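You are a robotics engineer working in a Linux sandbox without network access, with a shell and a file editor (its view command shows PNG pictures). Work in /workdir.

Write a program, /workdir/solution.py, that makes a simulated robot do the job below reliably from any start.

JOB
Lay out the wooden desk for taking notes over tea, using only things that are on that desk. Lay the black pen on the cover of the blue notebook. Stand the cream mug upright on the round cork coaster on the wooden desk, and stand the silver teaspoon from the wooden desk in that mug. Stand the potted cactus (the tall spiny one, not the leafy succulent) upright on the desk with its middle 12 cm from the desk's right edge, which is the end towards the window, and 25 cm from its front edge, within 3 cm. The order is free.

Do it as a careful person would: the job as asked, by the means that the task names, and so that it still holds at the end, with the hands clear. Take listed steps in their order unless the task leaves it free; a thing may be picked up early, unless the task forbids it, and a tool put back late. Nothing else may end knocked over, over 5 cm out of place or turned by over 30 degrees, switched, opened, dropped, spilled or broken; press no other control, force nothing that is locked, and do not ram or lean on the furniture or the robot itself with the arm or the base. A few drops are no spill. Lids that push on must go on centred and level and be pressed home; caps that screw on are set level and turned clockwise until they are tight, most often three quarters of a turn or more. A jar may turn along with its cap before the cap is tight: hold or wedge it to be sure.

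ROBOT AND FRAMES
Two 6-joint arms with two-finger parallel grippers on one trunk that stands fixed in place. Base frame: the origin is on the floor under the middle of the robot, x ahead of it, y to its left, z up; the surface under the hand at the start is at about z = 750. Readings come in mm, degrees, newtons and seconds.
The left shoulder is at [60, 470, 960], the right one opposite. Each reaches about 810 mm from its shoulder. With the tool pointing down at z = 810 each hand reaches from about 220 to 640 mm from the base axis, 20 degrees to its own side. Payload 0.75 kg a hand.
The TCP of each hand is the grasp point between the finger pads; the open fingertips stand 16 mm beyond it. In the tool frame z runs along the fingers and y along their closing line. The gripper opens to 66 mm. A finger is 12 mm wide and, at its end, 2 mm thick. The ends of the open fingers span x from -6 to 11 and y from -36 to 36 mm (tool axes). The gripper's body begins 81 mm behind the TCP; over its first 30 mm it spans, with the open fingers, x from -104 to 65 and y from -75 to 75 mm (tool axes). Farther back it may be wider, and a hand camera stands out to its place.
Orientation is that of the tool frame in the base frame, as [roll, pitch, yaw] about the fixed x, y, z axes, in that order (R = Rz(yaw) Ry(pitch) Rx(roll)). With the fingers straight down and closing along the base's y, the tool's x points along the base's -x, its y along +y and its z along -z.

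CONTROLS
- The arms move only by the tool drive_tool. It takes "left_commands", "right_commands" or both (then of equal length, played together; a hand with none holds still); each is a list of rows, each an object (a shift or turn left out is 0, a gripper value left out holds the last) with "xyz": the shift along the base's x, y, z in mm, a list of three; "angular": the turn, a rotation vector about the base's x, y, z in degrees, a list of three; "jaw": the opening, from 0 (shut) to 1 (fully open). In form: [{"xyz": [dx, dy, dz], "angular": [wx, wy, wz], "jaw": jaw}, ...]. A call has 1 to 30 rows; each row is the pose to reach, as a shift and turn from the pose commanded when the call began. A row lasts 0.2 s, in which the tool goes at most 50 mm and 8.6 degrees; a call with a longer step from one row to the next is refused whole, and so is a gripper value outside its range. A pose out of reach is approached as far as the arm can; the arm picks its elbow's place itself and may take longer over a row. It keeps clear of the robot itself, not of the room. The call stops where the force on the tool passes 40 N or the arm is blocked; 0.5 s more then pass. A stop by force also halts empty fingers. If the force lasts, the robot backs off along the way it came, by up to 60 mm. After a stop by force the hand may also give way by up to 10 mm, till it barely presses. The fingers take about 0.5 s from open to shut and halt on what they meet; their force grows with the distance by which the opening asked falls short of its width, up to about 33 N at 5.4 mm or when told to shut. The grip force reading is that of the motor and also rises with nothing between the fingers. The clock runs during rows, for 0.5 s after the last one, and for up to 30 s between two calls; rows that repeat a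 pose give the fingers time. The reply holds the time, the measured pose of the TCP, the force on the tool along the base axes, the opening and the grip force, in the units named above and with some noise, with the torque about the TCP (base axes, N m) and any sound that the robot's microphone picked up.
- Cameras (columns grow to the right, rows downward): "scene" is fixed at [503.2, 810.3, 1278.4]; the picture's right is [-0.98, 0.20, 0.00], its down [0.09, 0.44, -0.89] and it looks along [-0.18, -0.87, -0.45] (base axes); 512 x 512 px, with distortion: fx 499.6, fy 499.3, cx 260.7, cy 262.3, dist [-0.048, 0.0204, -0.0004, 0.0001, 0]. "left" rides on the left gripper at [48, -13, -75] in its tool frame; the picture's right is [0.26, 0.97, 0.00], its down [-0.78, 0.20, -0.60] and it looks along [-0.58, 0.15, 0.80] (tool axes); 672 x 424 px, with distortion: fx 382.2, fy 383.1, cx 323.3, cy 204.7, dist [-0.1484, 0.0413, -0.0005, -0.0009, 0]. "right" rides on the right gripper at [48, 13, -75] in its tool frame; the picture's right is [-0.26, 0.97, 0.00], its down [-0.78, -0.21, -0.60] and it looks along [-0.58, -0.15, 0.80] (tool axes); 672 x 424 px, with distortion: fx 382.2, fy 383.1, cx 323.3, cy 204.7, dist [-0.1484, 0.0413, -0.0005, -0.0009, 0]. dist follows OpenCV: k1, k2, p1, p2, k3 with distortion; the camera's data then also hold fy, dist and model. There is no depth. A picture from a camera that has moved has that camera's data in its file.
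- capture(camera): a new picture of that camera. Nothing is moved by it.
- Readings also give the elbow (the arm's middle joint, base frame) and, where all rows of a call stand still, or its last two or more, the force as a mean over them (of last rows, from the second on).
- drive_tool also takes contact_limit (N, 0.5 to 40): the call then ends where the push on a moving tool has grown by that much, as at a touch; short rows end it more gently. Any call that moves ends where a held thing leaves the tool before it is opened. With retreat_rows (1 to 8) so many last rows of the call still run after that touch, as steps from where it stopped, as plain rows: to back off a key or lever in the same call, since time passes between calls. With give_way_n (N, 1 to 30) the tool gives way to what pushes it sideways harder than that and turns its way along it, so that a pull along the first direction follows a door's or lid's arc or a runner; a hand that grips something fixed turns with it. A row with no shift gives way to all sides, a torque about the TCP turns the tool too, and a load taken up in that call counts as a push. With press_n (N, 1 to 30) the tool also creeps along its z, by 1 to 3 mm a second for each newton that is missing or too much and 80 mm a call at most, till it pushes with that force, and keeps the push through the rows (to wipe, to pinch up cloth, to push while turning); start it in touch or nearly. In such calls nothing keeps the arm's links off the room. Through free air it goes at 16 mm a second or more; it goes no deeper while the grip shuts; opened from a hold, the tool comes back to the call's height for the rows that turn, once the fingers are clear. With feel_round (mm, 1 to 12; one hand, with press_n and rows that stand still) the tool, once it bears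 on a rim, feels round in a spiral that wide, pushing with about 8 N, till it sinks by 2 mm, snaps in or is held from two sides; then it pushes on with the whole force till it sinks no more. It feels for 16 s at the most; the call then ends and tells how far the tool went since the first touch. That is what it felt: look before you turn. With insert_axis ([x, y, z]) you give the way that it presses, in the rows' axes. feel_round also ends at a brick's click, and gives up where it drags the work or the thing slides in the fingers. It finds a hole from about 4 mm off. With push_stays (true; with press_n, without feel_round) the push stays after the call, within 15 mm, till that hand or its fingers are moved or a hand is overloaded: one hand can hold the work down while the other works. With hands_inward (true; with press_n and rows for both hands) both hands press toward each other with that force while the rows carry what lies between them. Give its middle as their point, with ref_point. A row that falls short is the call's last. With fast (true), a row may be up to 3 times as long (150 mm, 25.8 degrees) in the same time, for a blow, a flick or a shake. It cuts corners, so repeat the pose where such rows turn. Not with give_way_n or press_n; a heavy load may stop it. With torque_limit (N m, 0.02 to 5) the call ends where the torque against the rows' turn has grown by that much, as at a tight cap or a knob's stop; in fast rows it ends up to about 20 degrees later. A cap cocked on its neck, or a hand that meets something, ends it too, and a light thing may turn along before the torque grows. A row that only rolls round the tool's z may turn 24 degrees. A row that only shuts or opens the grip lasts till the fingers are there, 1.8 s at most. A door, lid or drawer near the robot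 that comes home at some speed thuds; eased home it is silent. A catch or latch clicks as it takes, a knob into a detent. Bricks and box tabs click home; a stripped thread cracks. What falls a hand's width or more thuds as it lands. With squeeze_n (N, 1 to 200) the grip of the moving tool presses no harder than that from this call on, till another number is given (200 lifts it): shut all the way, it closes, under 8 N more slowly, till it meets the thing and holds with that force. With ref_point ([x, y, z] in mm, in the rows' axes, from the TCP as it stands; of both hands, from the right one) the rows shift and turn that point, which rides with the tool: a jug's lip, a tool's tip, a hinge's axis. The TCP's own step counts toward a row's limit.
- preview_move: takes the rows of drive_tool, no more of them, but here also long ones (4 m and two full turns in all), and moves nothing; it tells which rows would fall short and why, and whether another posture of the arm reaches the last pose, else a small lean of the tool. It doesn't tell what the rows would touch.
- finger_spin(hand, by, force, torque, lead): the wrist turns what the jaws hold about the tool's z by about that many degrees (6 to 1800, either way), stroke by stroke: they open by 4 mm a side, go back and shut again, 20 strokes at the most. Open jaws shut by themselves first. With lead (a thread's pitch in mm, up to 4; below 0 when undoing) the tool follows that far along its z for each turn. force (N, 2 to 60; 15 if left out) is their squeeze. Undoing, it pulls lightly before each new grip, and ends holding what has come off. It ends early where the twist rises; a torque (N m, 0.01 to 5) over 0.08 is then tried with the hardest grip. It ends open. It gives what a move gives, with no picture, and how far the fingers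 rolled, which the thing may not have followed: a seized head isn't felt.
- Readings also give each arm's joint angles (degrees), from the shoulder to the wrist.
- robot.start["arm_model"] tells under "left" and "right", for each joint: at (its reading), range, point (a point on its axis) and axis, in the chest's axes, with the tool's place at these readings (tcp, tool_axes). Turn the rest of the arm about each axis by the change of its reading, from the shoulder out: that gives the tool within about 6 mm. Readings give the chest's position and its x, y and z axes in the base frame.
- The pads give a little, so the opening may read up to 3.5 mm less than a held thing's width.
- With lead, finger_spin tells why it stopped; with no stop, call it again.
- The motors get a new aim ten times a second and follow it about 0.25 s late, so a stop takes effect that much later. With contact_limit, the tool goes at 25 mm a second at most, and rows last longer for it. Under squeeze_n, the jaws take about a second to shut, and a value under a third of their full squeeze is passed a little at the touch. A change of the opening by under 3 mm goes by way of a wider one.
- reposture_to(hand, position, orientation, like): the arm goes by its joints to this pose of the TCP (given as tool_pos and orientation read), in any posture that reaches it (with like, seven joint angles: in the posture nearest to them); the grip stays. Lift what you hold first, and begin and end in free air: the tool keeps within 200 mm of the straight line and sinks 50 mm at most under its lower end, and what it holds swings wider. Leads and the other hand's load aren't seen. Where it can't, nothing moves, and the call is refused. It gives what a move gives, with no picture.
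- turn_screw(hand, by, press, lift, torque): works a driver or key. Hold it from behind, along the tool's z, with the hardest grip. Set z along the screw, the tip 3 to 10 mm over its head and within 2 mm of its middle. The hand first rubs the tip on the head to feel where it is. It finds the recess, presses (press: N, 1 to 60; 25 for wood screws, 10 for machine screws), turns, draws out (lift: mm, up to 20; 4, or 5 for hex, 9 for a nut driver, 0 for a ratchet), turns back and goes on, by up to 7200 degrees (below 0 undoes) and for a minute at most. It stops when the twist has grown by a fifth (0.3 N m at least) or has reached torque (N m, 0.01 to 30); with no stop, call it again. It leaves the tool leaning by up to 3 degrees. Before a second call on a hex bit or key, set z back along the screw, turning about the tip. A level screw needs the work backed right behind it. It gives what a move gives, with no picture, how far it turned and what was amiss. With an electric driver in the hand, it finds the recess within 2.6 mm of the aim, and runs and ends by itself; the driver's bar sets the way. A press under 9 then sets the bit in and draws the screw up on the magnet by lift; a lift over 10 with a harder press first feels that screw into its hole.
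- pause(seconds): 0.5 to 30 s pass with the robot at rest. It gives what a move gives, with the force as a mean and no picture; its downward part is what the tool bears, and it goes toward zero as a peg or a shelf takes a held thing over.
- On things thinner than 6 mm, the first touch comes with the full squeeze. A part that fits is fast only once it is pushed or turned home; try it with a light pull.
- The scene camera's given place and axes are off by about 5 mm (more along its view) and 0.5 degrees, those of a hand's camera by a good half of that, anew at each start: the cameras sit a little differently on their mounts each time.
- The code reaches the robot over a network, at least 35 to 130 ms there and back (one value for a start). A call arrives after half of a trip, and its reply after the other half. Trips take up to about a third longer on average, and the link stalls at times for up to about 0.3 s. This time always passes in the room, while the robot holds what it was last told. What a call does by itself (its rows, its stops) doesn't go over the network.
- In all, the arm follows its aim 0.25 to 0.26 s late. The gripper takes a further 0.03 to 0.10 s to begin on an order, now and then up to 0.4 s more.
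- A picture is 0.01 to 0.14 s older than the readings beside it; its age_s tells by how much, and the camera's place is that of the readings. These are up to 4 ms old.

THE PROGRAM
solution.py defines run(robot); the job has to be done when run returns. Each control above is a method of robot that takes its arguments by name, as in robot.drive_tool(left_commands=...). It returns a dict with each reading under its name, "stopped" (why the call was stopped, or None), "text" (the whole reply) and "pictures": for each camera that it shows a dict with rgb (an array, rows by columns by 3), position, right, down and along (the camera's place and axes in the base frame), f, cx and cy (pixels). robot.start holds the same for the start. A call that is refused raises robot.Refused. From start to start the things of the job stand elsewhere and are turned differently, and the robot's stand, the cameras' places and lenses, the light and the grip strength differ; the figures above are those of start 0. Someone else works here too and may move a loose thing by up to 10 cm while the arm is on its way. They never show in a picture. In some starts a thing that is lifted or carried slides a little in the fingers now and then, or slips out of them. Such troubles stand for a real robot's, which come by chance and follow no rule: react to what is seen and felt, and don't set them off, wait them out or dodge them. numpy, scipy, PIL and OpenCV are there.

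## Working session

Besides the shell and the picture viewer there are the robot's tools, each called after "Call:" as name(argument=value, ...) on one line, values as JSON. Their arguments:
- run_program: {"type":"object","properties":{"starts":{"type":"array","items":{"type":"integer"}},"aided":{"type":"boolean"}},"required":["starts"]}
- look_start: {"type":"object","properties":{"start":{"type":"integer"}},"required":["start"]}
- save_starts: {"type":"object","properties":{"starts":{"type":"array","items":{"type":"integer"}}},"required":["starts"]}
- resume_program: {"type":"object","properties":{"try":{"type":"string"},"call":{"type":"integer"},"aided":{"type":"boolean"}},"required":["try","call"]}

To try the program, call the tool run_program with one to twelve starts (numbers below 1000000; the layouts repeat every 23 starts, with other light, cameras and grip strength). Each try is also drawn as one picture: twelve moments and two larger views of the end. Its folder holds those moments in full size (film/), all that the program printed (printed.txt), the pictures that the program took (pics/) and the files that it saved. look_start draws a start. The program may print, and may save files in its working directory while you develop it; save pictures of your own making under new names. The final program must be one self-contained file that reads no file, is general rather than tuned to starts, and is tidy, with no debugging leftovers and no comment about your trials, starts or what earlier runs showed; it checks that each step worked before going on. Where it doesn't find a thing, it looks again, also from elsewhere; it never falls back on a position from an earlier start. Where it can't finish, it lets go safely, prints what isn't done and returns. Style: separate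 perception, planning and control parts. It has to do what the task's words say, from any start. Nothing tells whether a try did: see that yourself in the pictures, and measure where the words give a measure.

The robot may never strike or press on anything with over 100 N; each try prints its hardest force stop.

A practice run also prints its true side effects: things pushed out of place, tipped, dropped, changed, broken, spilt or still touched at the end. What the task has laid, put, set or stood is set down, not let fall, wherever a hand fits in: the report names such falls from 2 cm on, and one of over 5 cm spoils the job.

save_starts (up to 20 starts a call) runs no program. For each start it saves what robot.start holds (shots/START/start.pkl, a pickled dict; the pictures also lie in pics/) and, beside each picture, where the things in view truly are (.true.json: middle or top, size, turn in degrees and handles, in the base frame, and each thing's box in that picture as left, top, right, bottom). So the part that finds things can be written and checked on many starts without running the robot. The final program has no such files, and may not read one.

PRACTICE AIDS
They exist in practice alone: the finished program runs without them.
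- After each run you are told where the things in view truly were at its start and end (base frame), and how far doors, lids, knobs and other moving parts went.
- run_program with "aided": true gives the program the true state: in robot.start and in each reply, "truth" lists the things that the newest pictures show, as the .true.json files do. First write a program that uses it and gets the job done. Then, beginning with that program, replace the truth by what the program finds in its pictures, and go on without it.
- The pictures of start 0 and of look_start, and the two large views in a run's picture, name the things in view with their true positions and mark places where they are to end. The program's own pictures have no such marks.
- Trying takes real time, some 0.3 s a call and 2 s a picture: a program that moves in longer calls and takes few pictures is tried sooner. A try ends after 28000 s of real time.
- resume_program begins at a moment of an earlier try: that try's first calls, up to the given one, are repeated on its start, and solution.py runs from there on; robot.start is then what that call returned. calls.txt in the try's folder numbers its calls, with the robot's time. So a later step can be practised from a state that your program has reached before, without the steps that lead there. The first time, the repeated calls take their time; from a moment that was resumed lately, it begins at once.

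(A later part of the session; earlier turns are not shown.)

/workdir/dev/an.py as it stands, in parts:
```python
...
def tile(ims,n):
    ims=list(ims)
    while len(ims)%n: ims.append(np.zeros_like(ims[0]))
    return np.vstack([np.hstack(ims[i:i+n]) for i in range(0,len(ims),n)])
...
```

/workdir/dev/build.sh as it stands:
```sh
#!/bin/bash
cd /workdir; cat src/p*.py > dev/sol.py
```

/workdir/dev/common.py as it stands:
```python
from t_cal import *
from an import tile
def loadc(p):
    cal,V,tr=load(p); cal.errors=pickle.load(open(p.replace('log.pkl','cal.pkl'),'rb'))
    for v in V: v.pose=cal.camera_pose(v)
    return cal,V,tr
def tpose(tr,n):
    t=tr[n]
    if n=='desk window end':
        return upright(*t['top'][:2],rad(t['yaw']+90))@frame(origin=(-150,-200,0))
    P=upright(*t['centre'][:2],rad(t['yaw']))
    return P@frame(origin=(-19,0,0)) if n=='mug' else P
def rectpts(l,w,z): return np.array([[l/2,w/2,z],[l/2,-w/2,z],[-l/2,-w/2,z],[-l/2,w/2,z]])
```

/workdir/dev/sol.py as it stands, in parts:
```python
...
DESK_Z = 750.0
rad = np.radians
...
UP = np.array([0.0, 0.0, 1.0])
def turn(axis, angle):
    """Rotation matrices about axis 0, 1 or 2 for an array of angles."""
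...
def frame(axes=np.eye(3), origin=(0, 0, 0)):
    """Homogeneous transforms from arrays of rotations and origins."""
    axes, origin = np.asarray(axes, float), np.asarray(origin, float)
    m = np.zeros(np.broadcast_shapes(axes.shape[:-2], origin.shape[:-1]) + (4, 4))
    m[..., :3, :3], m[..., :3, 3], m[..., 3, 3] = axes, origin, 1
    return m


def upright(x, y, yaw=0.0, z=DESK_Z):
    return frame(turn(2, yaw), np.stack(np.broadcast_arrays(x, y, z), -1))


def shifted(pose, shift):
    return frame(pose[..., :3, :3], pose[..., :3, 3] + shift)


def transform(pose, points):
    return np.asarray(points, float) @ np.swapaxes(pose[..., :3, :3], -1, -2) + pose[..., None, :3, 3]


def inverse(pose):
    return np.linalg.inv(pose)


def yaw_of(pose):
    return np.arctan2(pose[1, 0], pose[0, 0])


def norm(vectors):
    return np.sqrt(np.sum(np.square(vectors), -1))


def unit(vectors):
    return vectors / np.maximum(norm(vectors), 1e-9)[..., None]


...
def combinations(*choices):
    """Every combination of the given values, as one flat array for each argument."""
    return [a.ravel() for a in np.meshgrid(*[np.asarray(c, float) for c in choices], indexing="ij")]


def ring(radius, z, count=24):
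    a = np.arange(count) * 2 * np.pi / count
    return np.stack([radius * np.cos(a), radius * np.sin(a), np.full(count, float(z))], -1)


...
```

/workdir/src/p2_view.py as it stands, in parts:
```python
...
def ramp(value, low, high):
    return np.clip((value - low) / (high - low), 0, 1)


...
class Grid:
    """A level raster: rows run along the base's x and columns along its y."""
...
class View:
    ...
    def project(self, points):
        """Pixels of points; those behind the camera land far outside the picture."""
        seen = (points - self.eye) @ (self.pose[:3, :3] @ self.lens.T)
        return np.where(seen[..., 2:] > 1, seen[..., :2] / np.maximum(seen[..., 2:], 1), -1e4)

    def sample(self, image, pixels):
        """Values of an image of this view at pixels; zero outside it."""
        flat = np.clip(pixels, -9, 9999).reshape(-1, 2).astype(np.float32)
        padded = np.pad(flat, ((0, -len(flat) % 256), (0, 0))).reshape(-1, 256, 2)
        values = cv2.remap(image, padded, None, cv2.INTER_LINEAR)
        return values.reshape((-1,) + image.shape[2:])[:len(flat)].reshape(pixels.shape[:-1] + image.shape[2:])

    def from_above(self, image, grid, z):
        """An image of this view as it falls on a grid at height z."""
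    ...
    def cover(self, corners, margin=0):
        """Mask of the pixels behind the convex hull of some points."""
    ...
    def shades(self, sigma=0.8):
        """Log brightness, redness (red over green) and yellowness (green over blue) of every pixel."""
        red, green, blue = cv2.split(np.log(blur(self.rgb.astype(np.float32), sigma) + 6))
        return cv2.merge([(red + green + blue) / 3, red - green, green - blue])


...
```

View /workdir/view/a.png

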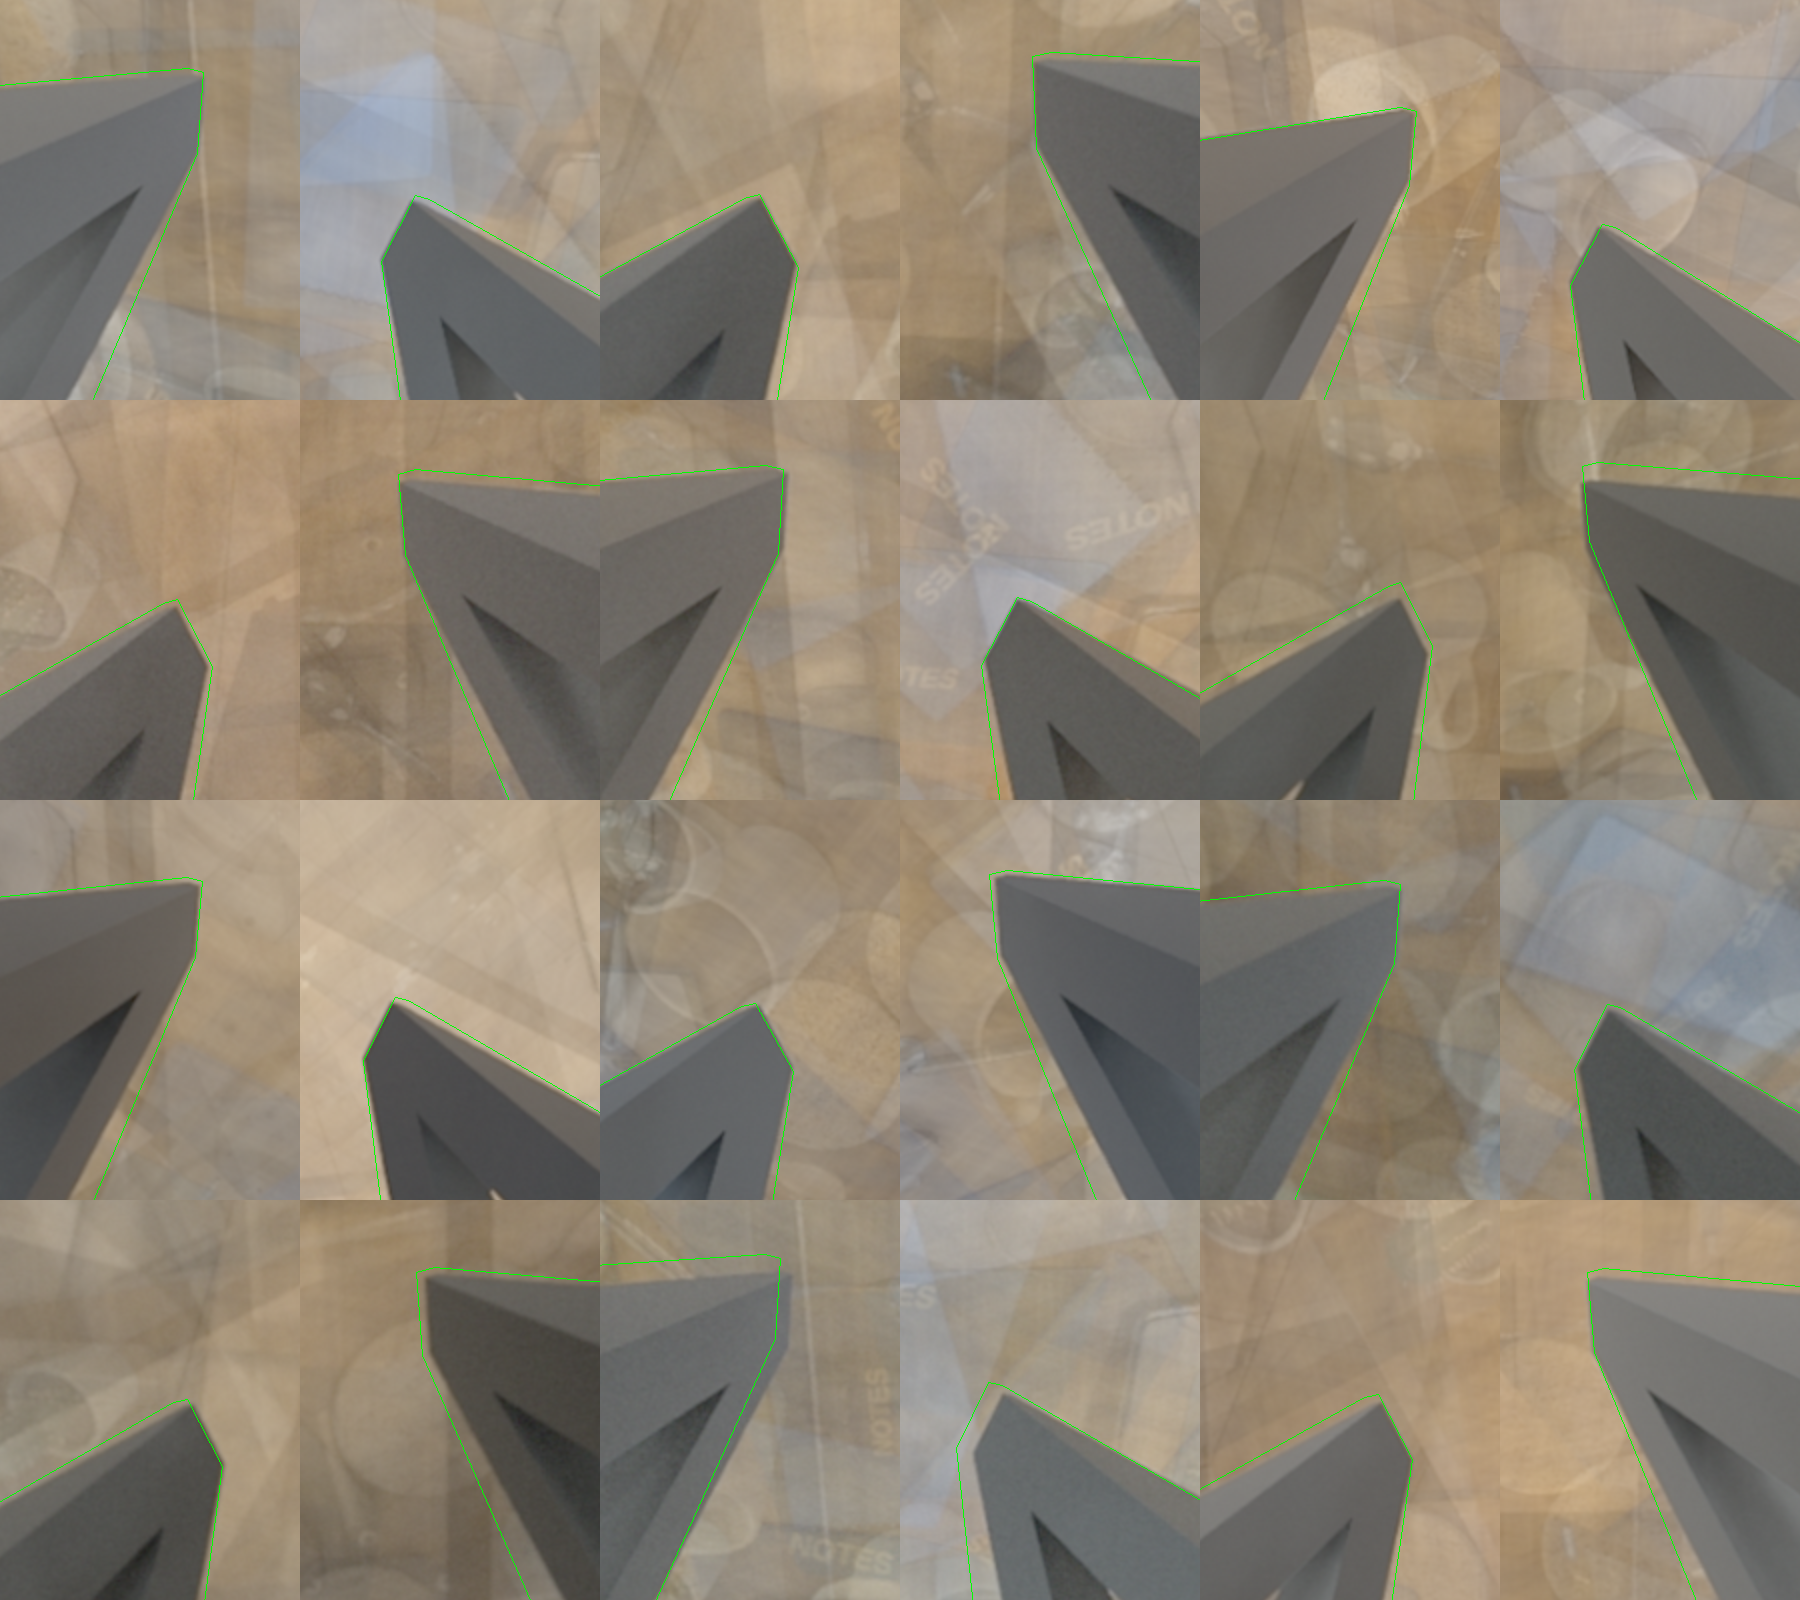

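```bash
cd /workdir && cat > dev/t7.py <<'E'
from common import *
rng=np.random.default_rng(0); out=[]
col={'wood':(160,90,20),'mug':(255,255,255),'pot':(255,0,255),'plant':(0,255,0),'note':(60,60,255),'coaster':(255,255,0),'pen':(255,0,0),'spoon':(0,255,255),'mat':(120,120,120)}
for st in range(1,13):
    cal,V,tr=loadc(f'runs/008_start{st}/log.pkl'); P=lambda n,p: transform(tpose(tr,n),p)
    pts={'wood':P('desk window end',np.c_[rng.uniform([100,20],[450,500],(60,2)),np.zeros(60)]),
      'mat':P('desk window end',ring(65,2,10)+[470,675,0]),
      'mug':P('mug',np.vstack([ring(28,z,6) for z in(15,50,80)])),'pot':P('potted cactus',np.vstack([ring(12,z,6) for z in(5,15)])),
      'plant':P('potted cactus',np.vstack([ring(5,z,4) for z in(90,100,110)])),'note':P('notebook',ring(60,13,10)),'coaster':P('coaster',ring(35,6,10)),
      'pen':P('pen',[[s,0,5] for s in range(-50,50,10)]),'spoon':P('teaspoon',[[-62,0,2],[-52,0,3],[-40,0,4],[40,0,5],[50,5,5],[50,-5,5],[60,0,6]])}
    im=np.zeros((600,450,3),np.uint8); wm={}
    S=[(v,v.shades(1.2)) for v in V if v.camera!='scene']
    for n,p in pts.items():
        for v,sh in S:
            uv=v.project(p); s=v.sample(sh,uv)[v.sample(v.clear,uv)>250]
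            if n=='wood': wm.setdefault(v.camera,[]).append(s)
            for l,r,y in s:
                cv2.circle(im,(int(200+r*300),int(150-y*170)),1,col[n],-1); cv2.circle(im,(int(200+r*300),int(600-(l-2)*80)),1,col[n],-1)
    im[150]=80; im[:,200]=80; im[300]=255; im[0]=255; im[:,0]=255
    print(st,{h:np.median(np.vstack(w),0) for h,w in wm.items()}); out.append(im)
cv2.imwrite('view/a.png',tile(out,4)[...,::-1])
E
python3 dev/t7.py
```

```text
1 {'left': array([ 3.96,  0.27,  0.43], dtype=float32), 'right': array([ 3.96,  0.31,  0.48], dtype=float32)}
2 {'left': array([ 4.57,  0.11,  0.16], dtype=float32), 'right': array([ 4.21,  0.27,  0.41], dtype=float32)}
3 {'left': array([ 4.03,  0.25,  0.30], dtype=float32), 'right': array([ 3.94,  0.31,  0.44], dtype=float32)}
4 {'left': array([ 4.07,  0.34,  0.40], dtype=float32), 'right': array([ 4.03,  0.31,  0.40], dtype=float32)}
5 {'left': array([ 4.38,  0.18,  0.23], dtype=float32), 'right': array([ 4.24,  0.32,  0.48], dtype=float32)}
6 {'left': array([ 4.16,  0.26,  0.35], dtype=float32), 'right': array([ 4.24,  0.31,  0.47], dtype=float32)}
7 {'left': array([ 4.22,  0.25,  0.27], dtype=float32), 'right': array([ 4.04,  0.27,  0.37], dtype=float32)}
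8 {'left': array([ 4.21,  0.32,  0.42], dtype=float32), 'right': array([ 4.09,  0.34,  0.48], dtype=float32)}
9 {'left': array([ 3.94,  0.27,  0.40], dtype=float32), 'right': array([ 4.15,  0.27,  0.41], dtype=float32)}
10 {'left': array([ 4.10,  0.33,  0.32], dtype=float32), 'right': array([ 4.16,  0.32,  0.43], dtype=float32)}
11 {'left': array([ 4.20,  0.25,  0.30], dtype=float32), 'right': array([ 4.10,  0.27,  0.40], dtype=float32)}
12 {'left': array([ 4.10,  0.29,  0.38], dtype=float32), 'right': array([ 3.97,  0.30,  0.48], dtype=float32)}
```

View /workdir/view/a.png

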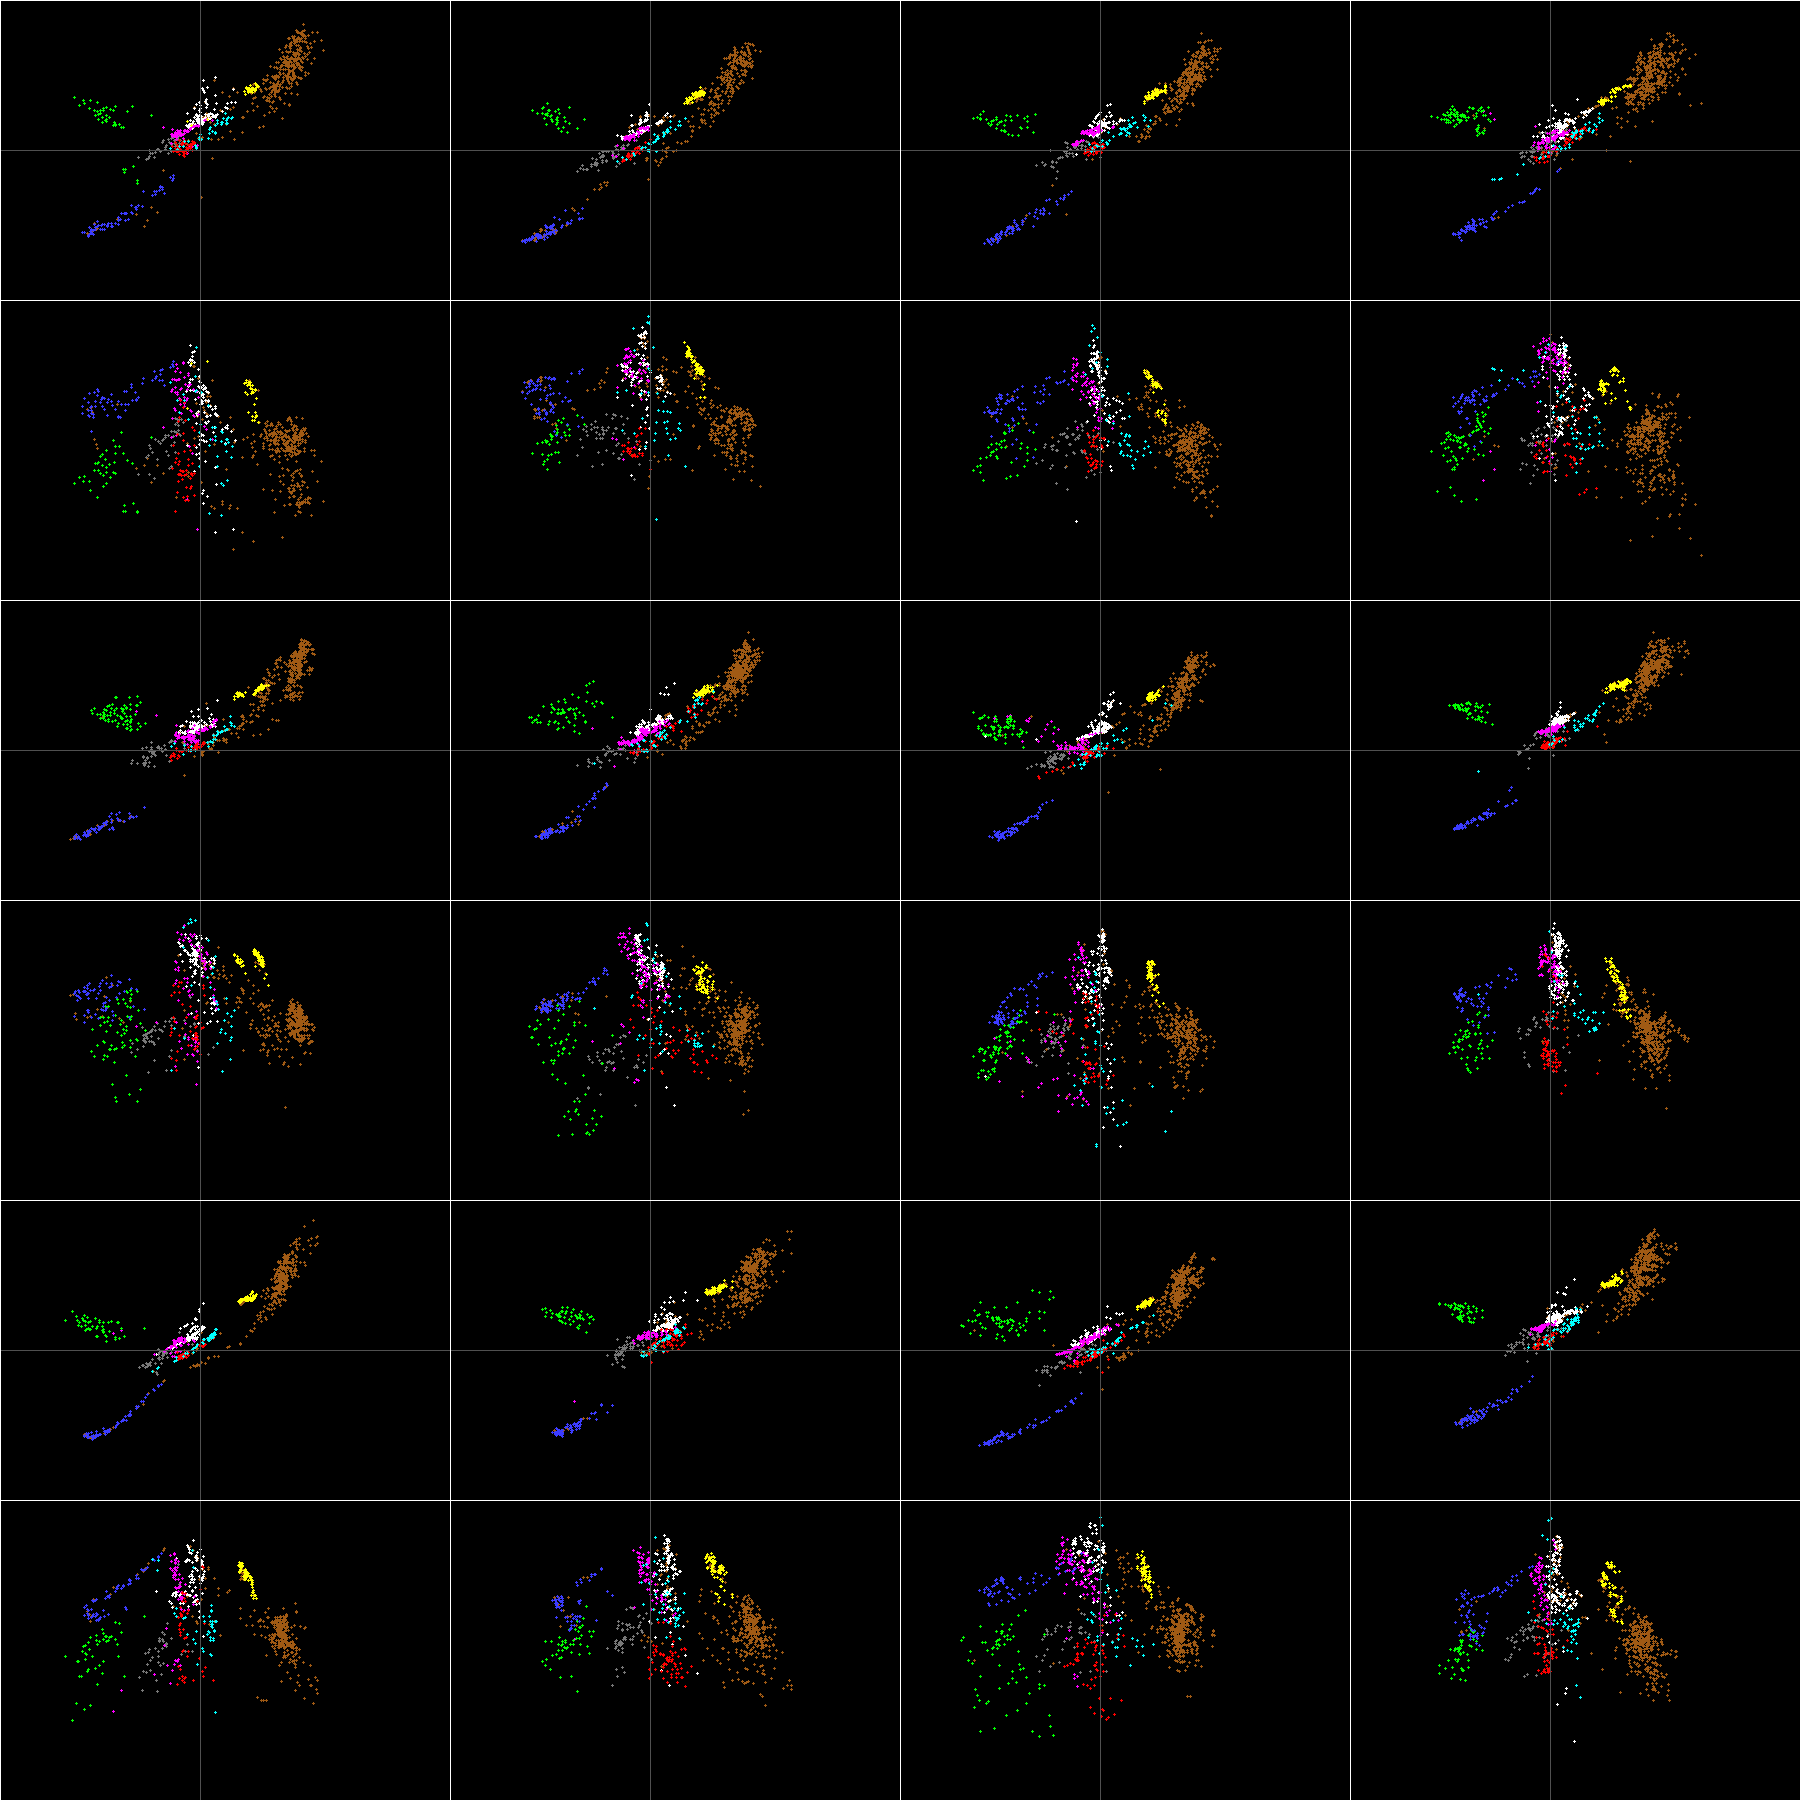

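```bash
cd /workdir && cat > src/p3_things.py <<'E'
# ======================================================================================================
# Perception: the things on the desk
# ======================================================================================================

class Part:
    """A convex piece of a thing: points of its hull in the thing's frame, and its colour."""

    def __init__(self, colour, points, is_round=False, crisp=True, telling=True):
        self.colour, self.points = colour, np.array(points, float)
        self.is_round, self.crisp, self.telling = is_round, crisp, telling


def lathe(colour, profile, **traits):
    return Part(colour, np.vstack([ring(radius, z, 40) for radius, z in profile]), is_round=True, **traits)


def block(colour, low, high):
    return Part(colour, list(itertools.product(*zip(low, high))))


def strip(colour, stations, **traits):
    """A piece that is symmetric about the xz plane, given as (x, half width, z)."""
    return Part(colour, [(x, side * half, z) for x, half, z in stations for side in (-1, 1)], **traits)


MUG_RADIUS, MUG_WALL, MUG_HEIGHT = 39.0, 4.0, 95.0
MUG_HANDLE_LINE = np.array([(44 + 28 * np.cos(a), 0, 52 + 28 * np.sin(a)) for a in rad(np.arange(-75, 76, 15))])
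COASTER_HEIGHT, NOTEBOOK_HEIGHT = 6.0, 13.0
SHAPES = {
    "mug": [lathe("pale", [(34, 0), (38, 6), (MUG_RADIUS, 20), (MUG_RADIUS, MUG_HEIGHT)]),
            strip("pale", [(39, 6, 19), (62, 6, 24), (77, 6, 44), (77, 6, 62), (62, 6, 81), (39, 6, 85)],
                  crisp=False, telling=False)],
    "cactus": [lathe("pale", [(22, 0), (29.5, 57)]),
               lathe("green", [(15, 57), (16, 105), (9, 123)], crisp=False)],
    "notebook": [block("blue", (-75, -105, 10), (77, 105, NOTEBOOK_HEIGHT))],
    "coaster": [lathe("cork", [(49.5, 3), (49.5, COASTER_HEIGHT)])],
    "pen": [Part("grey", [(x, y, 5 + z) for radius, at in ((4, -70), (5, -60), (5, 52), (2, 70))
                          for y, z, x in ring(radius, at, 12)])],
    "spoon": [strip("grey", [(50 + 20 * np.cos(a), 14.5 * np.sin(a), 9) for a in np.linspace(0, np.pi, 11)]),
              strip("grey", [(-70, 2, 2), (-65, 4.5, 2), (-50, 4.5, 3), (-20, 2.8, 7), (20, 1.8, 13)])],
}
YAWS = {"notebook": rad(np.arange(0, 180, 5)), "pen": rad(np.arange(0, 180, 4)), "spoon": rad(np.arange(0, 360, 4))}


class Thing:
    """A thing at a pose, with how well the pictures bear that out (support) and how much of it they show (seen)."""

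    def __init__(self, name, pose, parts=None, support=0.0, seen=0.0):
        self.name, self.pose, self.parts = name, pose, parts or SHAPES[name]
        self.support, self.seen = support, seen

    @property
    def place(self):
        return self.pose[:3, 3]

    def hulls(self):
        return [transform(self.pose, part.points) for part in self.parts]


def colour_evidence(shades, colour):
    """How much each pixel looks like a colour, from 0 to 1."""
    bright, red, yellow = np.moveaxis(shades, -1, 0)
    if colour == "wood":
        return ramp(red, 0.14, 0.27) * ramp(yellow, 0.1, 0.3)
    if colour == "cork":
        return ramp(red, 0.04, 0.1) * ramp(red, 0.29, 0.2) * ramp(yellow - red, 0.03, 0.11) * ramp(bright, 3.6, 4.6)
    if colour == "blue":
        return ramp(yellow, -0.08, -0.22) * ramp(bright, 3.3, 3.9)
    if colour == "green":
        return ramp(yellow - red, 0.2, 0.36) * ramp(red, -0.05, -0.16) * ramp(yellow, -0.06, 0.04)
    if colour == "pale":
        return ramp(red, 0.17, 0.1) * ramp(red, -0.2, -0.12) * ramp(yellow - red, 0.0, 0.1) * ramp(bright, 2.6, 4.4)
    return ramp(red, 0.25, 0.08) * ramp(yellow, -0.35, -0.12)


class Sight:
    """A view made ready for finding things in it, with the known things that stand in the way left out."""

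    def __init__(self, view):
        self.view, self.shades, self.clear = view, view.shades(), view.clear

    def leave_out(self, things):
        self.clear = self.view.clear.copy()
        for thing in things:
            for hull in thing.hulls():
                self.clear[self.view.cover(hull, 3)] = 0

    def shows(self, pixels):
        return self.view.sample(self.clear, pixels) > 250

    def evidence(self, pixels, colour):
        return colour_evidence(self.view.sample(self.shades, pixels), colour)


def mosaic(sights, colour, grid, z):
    """Mean evidence of a colour on a level grid, and the number of views of each cell."""
    total, count = np.zeros(grid.shape, np.float32), np.zeros(grid.shape, np.float32)
    for sight in sights:
        shown = sight.view.from_above(sight.clear, grid, z) > 250
        total += shown * colour_evidence(sight.view.from_above(sight.shades, grid, z), colour)
        count += shown
    return total / np.maximum(count, 1), count


def footprint_kernels(points, step):
    """Filters for the inside of a footprint and for the bands on its two sides."""
    half = int((np.abs(points[:, :2]).max() + 14) / step) + 1
    inside = np.zeros((2 * half + 1,) * 2, np.uint8)
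    hull = cv2.convexHull(np.round((points[:, 1::-1] * 0.92 / step + half) * 16).astype(np.int32))
    cv2.fillConvexPoly(inside, hull, 1, shift=4)
    away = cv2.distanceTransform(1 - inside, cv2.DIST_L2, 5) * step
    band = (away > 2.5) & (away < 12)
    across = np.linalg.eigh(np.cov(points[:, :2].T))[1][:, 0]
    side = np.tensordot(across, np.indices(inside.shape) - half, 1) > 0
    return [(kernel / kernel.sum()).astype(np.float32) for kernel in (inside, band & side, band & ~side)]


def likely_poses(name, sights, grid, allowed, rests, count):
    """The places where the thing's colours fill its footprint and stop at its border, best first."""
    mosaics, best, best_rest = {}, np.zeros(grid.shape), np.zeros(grid.shape, int)
    for index, rest in enumerate(rests):
        scores = []
        for part in SHAPES[name]:
            points = transform(rest, part.points)
            low, high = points[:, 2].min(), points[:, 2].max()
            kernels = footprint_kernels(points, grid.step)
            for share in () if not part.telling else (0.15, 0.7) if high - low > 30 else (0.5,):
                key = part.colour, round(low + share * (high - low))
                if key not in mosaics:
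                    mean, views = mosaic(sights, part.colour, grid, key[1])
                    weight = views / (views + 0.2)
                    mosaics[key] = cv2.merge([mean * weight, weight])
                inside, *bands = [cv2.filter2D(mosaics[key], -1, k, borderType=cv2.BORDER_CONSTANT) for k in kernels]
                around = [(band[..., 0] + 0.01) / (band[..., 1] + 0.03) for band in bands]
                around = np.maximum(*around) if part.colour == "grey" else 0.35 * (around[0] + around[1])
                scores.append(np.maximum(inside[..., 0] - inside[..., 1] * around, 1e-3))
        score = np.exp(np.mean(np.log(scores), 0))
        best_rest[score > best] = index
        best = np.maximum(best, score)
    places = grid.place(np.moveaxis(np.indices(grid.shape), 0, -1))
    best = best * allowed(places)
    poses = []
    while len(poses) < count and best.max() > 0.05:
        cell = np.unravel_index(best.argmax(), grid.shape)
        poses.append((best[cell], shifted(rests[best_rest[cell]], np.append(places[cell], 0))))
        best[norm(places - places[cell]) < 22] = 0
    return poses


def outline(thing, view, spacing=4.0):
    """Points along the thing's silhouette in a view, with their outward directions in the picture."""
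    hulls = thing.hulls()
    flats = [view.project(hull).astype(np.float32) for hull in hulls]
    if min(flat.min() for flat in flats) < -5000:
        return np.zeros((0, 3)), np.zeros((0, 2))
    loops = [cv2.convexHull(flat, returnPoints=False).ravel() for flat in flats]
    points, normals = [], []
    for index, part in enumerate(thing.parts):
        if not part.crisp:
            continue
        corners = hulls[index][np.append(loops[index], loops[index][0])]
        length = np.r_[0, np.cumsum(norm(np.diff(corners, axis=0)))]
        along = np.arange(0, length[-1], spacing)
        here, ahead = [np.stack([np.interp(along + d, length, c) for c in corners.T], -1) for d in (0, 0.2)]
        pixels = view.project(here)
        tangent = unit(view.project(ahead) - pixels)
        free = np.ones(len(here), bool)
        for other in set(range(len(hulls))) - {index}:
            polygon = flats[other][loops[other]]
            free &= [cv2.pointPolygonTest(polygon, (float(u), float(v)), True) < -2 for u, v in pixels]
        points.append(here[free])
        normals.append(tangent[free][:, ::-1] * [1, -1])
    return np.vstack(points), np.vstack(normals)


EDGE_OFFSETS = np.arange(-14, 14.01, 0.25)


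def edge_profiles(thing, sight):
    """Edge strength across each shown point of the outline, and how x, y and yaw move the point across it."""
    view = sight.view
    points, normals = outline(thing, view)
    total, pixels = len(points), view.project(points)
    shown = sight.shows(pixels + 3 * normals) & sight.shows(pixels - 3 * normals) if total else np.zeros(0, bool)
    if shown.sum() < 6:
        return None
    points, normals, pixels = points[shown], normals[shown], pixels[shown]
    scale = view.lens[0, 0] / ((points - view.eye) @ view.pose[:3, 2])
    across = pixels[:, None] + EDGE_OFFSETS[:, None] * (scale[:, None] * normals)[:, None]
    inner, outer = across - 1.6 * normals[:, None], across + 1.6 * normals[:, None]
    jump = norm((view.sample(sight.shades, inner) - view.sample(sight.shades, outer)) / [0.4, 0.09, 0.2])
    colour = thing.parts[0].colour
    fits = np.maximum(sight.evidence(inner, colour), sight.evidence(inner - 2.5 * normals[:, None], colour))
    strength = jump ** 2 / (1 + jump ** 2) * (0.25 + 0.75 * fits) * sight.shows(outer) * sight.shows(inner)
    motions = [[1, 0, 0], [0, 1, 0], np.cross(UP, points - thing.place) / 70]
    slopes = np.stack([np.sum((view.project(points + m) - pixels) * normals, 1) / scale for m in motions], -1)
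    return strength, slopes, np.sqrt(scale), len(points) / total


def fit_outline(thing, sights):
    """Shifts and turns the thing till its outline lies on edges in the pictures."""
    turns = not thing.parts[0].is_round or thing.pose[2, 2] < 0.9
    for span in (9.0, 3.0, 1.2):
        profiles = [p for p in (edge_profiles(thing, sight) for sight in sights) if p]
        if not profiles:
            return Thing(thing.name, thing.pose)
        strength, slopes, weights = [np.concatenate([p[k] for p in profiles]) for k in range(3)]
        steps = np.linspace(-span, span, 13)
        moves = np.stack(combinations(steps, steps, steps[::2] / 2 if turns else [0]), -1)
        columns = np.clip(np.round((moves @ slopes.T - EDGE_OFFSETS[0]) * 4).astype(int), 0, len(EDGE_OFFSETS) - 1)
        votes = strength[np.arange(len(strength)), columns] @ weights / weights.sum()
        x, y, yaw = moves[np.argmax(votes - 1e-4 * norm(moves))]
        pose = frame(turn(2, yaw / 70) @ thing.pose[:3, :3], thing.place + [x, y, 0])
        thing = Thing(thing.name, pose, thing.parts, votes.max(), sum(p[3] for p in profiles))
    return thing


def turn_to_handle(mug, sights, expected_yaw):
    """The upright mug's pose, turned so that its handle lies where the pictures show it."""
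    yaws = rad(np.arange(0, 360, 3))
    poses = upright(*mug.place[:2], yaws, mug.place[2])
    line, left, right = [transform(poses, MUG_HANDLE_LINE + [0, y, 0]) for y in (0, 16, -16)]
    votes = np.zeros(len(yaws)) if expected_yaw is None else 0.5 * np.cos(yaws - expected_yaw)
    for sight in sights:
        view = sight.view
        pixels = view.project(line)
        shown = sight.shows(pixels) & (view.sample(view.cover(mug.hulls()[0], 3).astype(np.uint8), pixels) == 0)
        beside = np.minimum(sight.evidence(view.project(left), "pale"), sight.evidence(view.project(right), "pale"))
        votes += np.sum(shown * (sight.evidence(pixels, "pale") - np.maximum(beside, 0.3)), 1)
    return poses[np.argmax(votes + np.roll(votes, 1) + np.roll(votes, -1))]


def find_thing(name, sights, grid, allowed, z=DESK_Z, expected_yaw=None):
    """The best match for a thing that rests at height z within a grid, or None."""
    rests = upright(0, 0, YAWS.get(name, np.zeros(1)), z)
    found = []
    for likeness, pose in likely_poses(name, sights, grid, allowed, rests, 3):
        thing = fit_outline(Thing(name, pose, [part for part in SHAPES[name] if part.telling]), sights)
        thing.likeness = likeness
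        found.append((thing.support * np.sqrt(likeness) * min(thing.seen, 0.6), thing))
    if not found:
        return None
    thing = max(found, key=lambda pair: pair[0])[1]
    thing.rivals = found
    if name == "mug":
        thing.pose, thing.parts = turn_to_handle(thing, sights, expected_yaw), SHAPES[name]
    return thing


E
dev/build.sh
cat > dev/t8.py <<'E'
from common import *
TN={'mug':'mug','cactus':'potted cactus','notebook':'notebook','coaster':'coaster','pen':'pen','spoon':'teaspoon'}
def gauge(F,tr):
    A=np.array([F[n].place[:2] for n in TN if F.get(n)]); B=np.array([tpose(tr,TN[n])[:2,3] for n in TN if F.get(n)])
    x=least_squares(lambda x:(A@turn(2,x[2]/500)[:2,:2].T+x[:2]-B).ravel(),np.zeros(3),loss='cauchy',f_scale=2).x
    return upright(x[0],x[1],x[2]/500,0)
if __name__=='__main__':
  for p in sys.argv[1:]:
    cal,V,tr=loadc(p); S=[Sight(v) for v in V if v.camera!='scene']; D=inverse(tpose(tr,'desk window end'))
    def allowed(pl):
        u=pl@D[:2,:2].T+D[:2,3]; return (u>0).all(-1)&(u[...,0]<700)
    F={}; t=time.time()
    for n in TN:
        for s in S: s.leave_out([F[k] for k in('mug','cactus') if F.get(k)])
        F[n]=find_thing(n,S,Grid((130,-620),(880,520),2. if n in('pen','spoon') else 3.),allowed)
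    G=gauge(F,tr); print(p,'%.1fs'%(time.time()-t),'gauge',G[:2,3],np.degrees(yaw_of(G)).round(2))
    for n,f in F.items():
        E=inverse(tpose(tr,TN[n]))@G@f.pose
        print('   %-8s'%n,E[:2,3],'%5.0f'%np.degrees(yaw_of(E)),'like %.2f sup %.2f seen %.1f'%(f.likeness,f.support,f.seen),'| rivals',[(round(float(r.likeness),2),round(float(r.support),2)) for _,r in f.rivals if norm(r.place-f.place)>12])
E
python3 dev/t8.py runs/008_start{1..12}/log.pkl
```

```text
runs/008_start1/log.pkl 12.4s gauge [ 0.26  0.19] 0.25
   mug      [ 0.71  0.37]     1 like 0.42 sup 0.69 seen 5.6 | rivals [(0.39, 0.26), (0.37, 0.24)]
   cactus   [-0.39 -0.06]   112 like 0.49 sup 0.74 seen 4.1 | rivals [(0.31, 0.56), (0.25, 0.34)]
   notebook [ 4.04 -1.40]  -179 like 0.65 sup 0.86 seen 6.2 | rivals [(0.63, 0.52), (0.63, 0.24)]
   coaster  [ 0.39 -0.35]    90 like 0.64 sup 0.77 seen 3.7 | rivals []
   pen      [-1.92  0.66]   180 like 0.80 sup 0.84 seen 4.9 | rivals [(0.68, 0.7)]
   spoon    [ 0.75  0.35]     1 like 0.50 sup 0.68 seen 4.9 | rivals [(0.51, 0.56), (0.39, 0.51)]
runs/008_start2/log.pkl 12.8s gauge [ 2.28 -0.15] 0.0
   mug      [ 0.76 -0.74]     1 like 0.47 sup 0.79 seen 5.2 | rivals [(0.41, 0.26)]
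   cactus   [-0.27 -0.31]   -41 like 0.53 sup 0.89 seen 4.1 | rivals [(0.36, 0.65)]
   notebook [ 4.24 -0.23]  -180 like 0.64 sup 0.91 seen 6.7 | rivals [(0.6, 0.23)]
   coaster  [ 0.32 -0.22]    90 like 0.69 sup 0.81 seen 6.4 | rivals []
   pen      [-0.13  0.68]   179 like 0.53 sup 0.79 seen 3.1 | rivals [(0.45, 0.53)]
   spoon    [ 0.11  0.08]    -1 like 0.33 sup 0.61 seen 5.2 | rivals [(0.37, 0.56), (0.29, 0.43)]
runs/008_start3/log.pkl 12.8s gauge [ 0.61 -6.41] 0.51
   mug      [-0.49 -2.02]     3 like 0.45 sup 0.73 seen 5.8 | rivals [(0.38, 0.27)]
   cactus   [-1.10  0.69]   179 like 0.50 sup 0.85 seen 4.2 | rivals []
   notebook [ 2.50 -1.36]  -179 like 0.65 sup 0.88 seen 6.5 | rivals [(0.6, 0.38)]
   coaster  [ 1.53 -0.09]    91 like 0.66 sup 0.68 seen 5.5 | rivals []
   pen      [-1.62 -0.25]   180 like 0.66 sup 0.73 seen 4.0 | rivals [(0.54, 0.54)]
   spoon    [-2.73  0.56]     0 like 0.58 sup 0.68 seen 6.6 | rivals [(0.44, 0.52), (0.35, 0.43)]
runs/008_start4/log.pkl 12.8s gauge [-2.00  0.60] 0.17
   mug      [ 0.91 -1.54]     3 like 0.41 sup 0.72 seen 6.2 | rivals [(0.32, 0.18)]
   cactus   [-1.58 -0.28]    82 like 0.38 sup 0.65 seen 6.7 | rivals []
   notebook [ 2.16  0.51]   180 like 0.67 sup 0.87 seen 6.6 | rivals [(0.61, 0.4)]
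   coaster  [ 0.80 -0.58]   179 like 0.61 sup 0.72 seen 4.7 | rivals []
   pen      [-2.21  1.43]  -179 like 0.76 sup 0.82 seen 5.3 | rivals [(0.65, 0.76)]
   spoon    [-1.26  0.05]     1 like 0.56 sup 0.72 seen 6.1 | rivals [(0.44, 0.58), (0.38, 0.41)]
runs/008_start5/log.pkl 13.3s gauge [ 2.73  0.16] 0.12
   mug      [ 1.71 -0.83]     2 like 0.47 sup 0.79 seen 5.5 | rivals [(0.44, 0.37)]
   cactus   [ 0.41  0.58]   -94 like 0.49 sup 0.85 seen 6.9 | rivals [(0.38, 0.78), (0.15, 0.2)]
   notebook [ 1.81  0.54]     1 like 0.66 sup 0.90 seen 6.4 | rivals [(0.61, 0.24)]
   coaster  [-0.24  0.31]   174 like 0.71 sup 0.83 seen 6.5 | rivals []
   pen      [-6.63  1.91]   180 like 0.68 sup 0.87 seen 3.8 | rivals [(0.57, 0.74), (0.57, 0.85)]
   spoon    [-1.18 -1.23]     1 like 0.41 sup 0.65 seen 4.9 | rivals [(0.43, 0.63), (0.37, 0.55)]
runs/008_start6/log.pkl 12.5s gauge [-3.59  0.99] 0.16
   mug      [ 1.07 -0.34]     2 like 0.44 sup 0.82 seen 6.6 | rivals []
   cactus   [ 0.11  0.31]    85 like 0.49 sup 0.88 seen 7.5 | rivals [(0.28, 0.42)]
   notebook [ 4.00 -0.36]  -179 like 0.63 sup 0.94 seen 7.0 | rivals [(0.61, 0.24)]
   coaster  [ 0.99  0.14]    90 like 0.72 sup 0.83 seen 6.1 | rivals []
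   pen      [-1.21  1.63]  -179 like 0.58 sup 0.80 seen 5.0 | rivals [(0.5, 0.7)]
   spoon    [-1.12  0.25]    -1 like 0.51 sup 0.74 seen 6.4 | rivals [(0.4, 0.54)]
runs/008_start7/log.pkl 13.1s gauge [ 3.39 -0.22] -0.11
   mug      [ 1.33  0.21]    -3 like 0.42 sup 0.77 seen 6.7 | rivals [(0.41, 0.23)]
   cactus   [-0.04 -0.15]   136 like 0.41 sup 0.82 seen 6.3 | rivals [(0.32, 0.55)]
   notebook [ 2.96  1.13]   179 like 0.62 sup 0.90 seen 6.4 | rivals [(0.62, 0.22)]
   coaster  [-0.74 -0.04]    90 like 0.73 sup 0.83 seen 6.6 | rivals []
   pen      [ 0.56  0.10]    -1 like 0.71 sup 0.87 seen 5.3 | rivals [(0.58, 0.77), (0.57, 0.72)]
   spoon    [-3.03  0.19]     1 like 0.45 sup 0.74 seen 5.8 | rivals [(0.46, 0.57), (0.35, 0.63)]
runs/008_start8/log.pkl 13.1s gauge [-1.87 -2.14] 0.19
   mug      [ 0.19  0.33]     3 like 0.48 sup 0.82 seen 6.8 | rivals []
   cactus   [ 0.28 -0.00]    56 like 0.52 sup 0.90 seen 5.0 | rivals []
   notebook [ 0.18 -0.14]     0 like 0.68 sup 0.90 seen 6.0 | rivals [(0.62, 0.28)]
   coaster  [-0.02  0.69]    90 like 0.50 sup 0.69 seen 6.6 | rivals [(0.32, 0.15)]
   pen      [-1.85  0.13]  -180 like 0.81 sup 0.87 seen 6.8 | rivals [(0.67, 0.76)]
   spoon    [ 0.14  0.37]     0 like 0.54 sup 0.69 seen 4.0 | rivals [(0.51, 0.58), (0.39, 0.51)]
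runs/008_start9/log.pkl 12.7s gauge [-0.24  1.31] 0.01
   mug      [ 0.20  0.55]    -1 like 0.46 sup 0.81 seen 4.9 | rivals [(0.39, 0.21)]
   cactus   [ 0.67  0.58]   -72 like 0.48 sup 0.77 seen 5.0 | rivals [(0.17, 0.23)]
   notebook [ 2.30  1.20]   179 like 0.61 sup 0.85 seen 6.1 | rivals [(0.6, 0.3)]
   coaster  [-0.76  0.94]    44 like 0.75 sup 0.85 seen 7.3 | rivals []
   pen      [-4.65  0.53]  -180 like 0.54 sup 0.77 seen 4.6 | rivals [(0.6, 0.66), (0.51, 0.54)]
   spoon    [-0.52  0.28]     0 like 0.70 sup 0.80 seen 6.4 | rivals [(0.35, 0.57)]
runs/008_start10/log.pkl 11.9s gauge [-2.26 -1.64] 0.03
   mug      [ 1.28 -0.66]     0 like 0.43 sup 0.76 seen 6.3 | rivals [(0.38, 0.31), (0.35, 0.21)]
   cactus   [-0.51  0.40]   162 like 0.48 sup 0.77 seen 5.6 | rivals [(0.29, 0.49), (0.23, 0.28)]
   notebook [ 1.66  0.49]     0 like 0.65 sup 0.92 seen 5.7 | rivals [(0.58, 0.5)]
   coaster  [ 0.18 -0.36]    90 like 0.62 sup 0.82 seen 7.0 | rivals []
   pen      [-1.36  0.85]   180 like 0.64 sup 0.80 seen 6.6 | rivals [(0.55, 0.71), (0.49, 0.69)]
   spoon    [-0.69  0.08]    -0 like 0.64 sup 0.81 seen 5.3 | rivals [(0.41, 0.58), (0.32, 0.44)]
runs/008_start11/log.pkl 12.6s gauge [-3.20 -0.30] 0.12
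   mug      [ 2.35  0.27]    -2 like 0.45 sup 0.75 seen 6.1 | rivals []
   cactus   [ 0.02  0.55]   -25 like 0.47 sup 0.81 seen 7.5 | rivals []
   notebook [ 0.53 -0.86]     0 like 0.65 sup 0.92 seen 6.4 | rivals [(0.6, 0.4)]
   coaster  [ 0.56 -0.34]    98 like 0.71 sup 0.81 seen 6.9 | rivals []
   pen      [-0.76  1.73]   180 like 0.77 sup 0.87 seen 6.3 | rivals [(0.62, 0.75)]
   spoon    [-1.41  0.02]     0 like 0.47 sup 0.68 seen 5.4 | rivals [(0.52, 0.56), (0.39, 0.56)]
runs/008_start12/log.pkl 13.1s gauge [-0.85 -3.47] 0.14
   mug      [ 1.22  1.02]     1 like 0.46 sup 0.78 seen 7.1 | rivals []
   cactus   [ 0.19  0.30]   -10 like 0.55 sup 0.88 seen 4.3 | rivals [(0.24, 0.34)]
   notebook [ 4.85 -2.83]  -180 like 0.67 sup 0.88 seen 6.4 | rivals [(0.62, 0.21)]
   coaster  [ 1.00 -0.57]    90 like 0.64 sup 0.77 seen 7.2 | rivals []
   pen      [-7.25  0.57]  -179 like 0.69 sup 0.78 seen 5.8 | rivals [(0.59, 0.7), (0.59, 0.76)]
   spoon    [ 0.19  0.16]     1 like 0.62 sup 0.72 seen 6.9 | rivals [(0.48, 0.56), (0.36, 0.51)]
```

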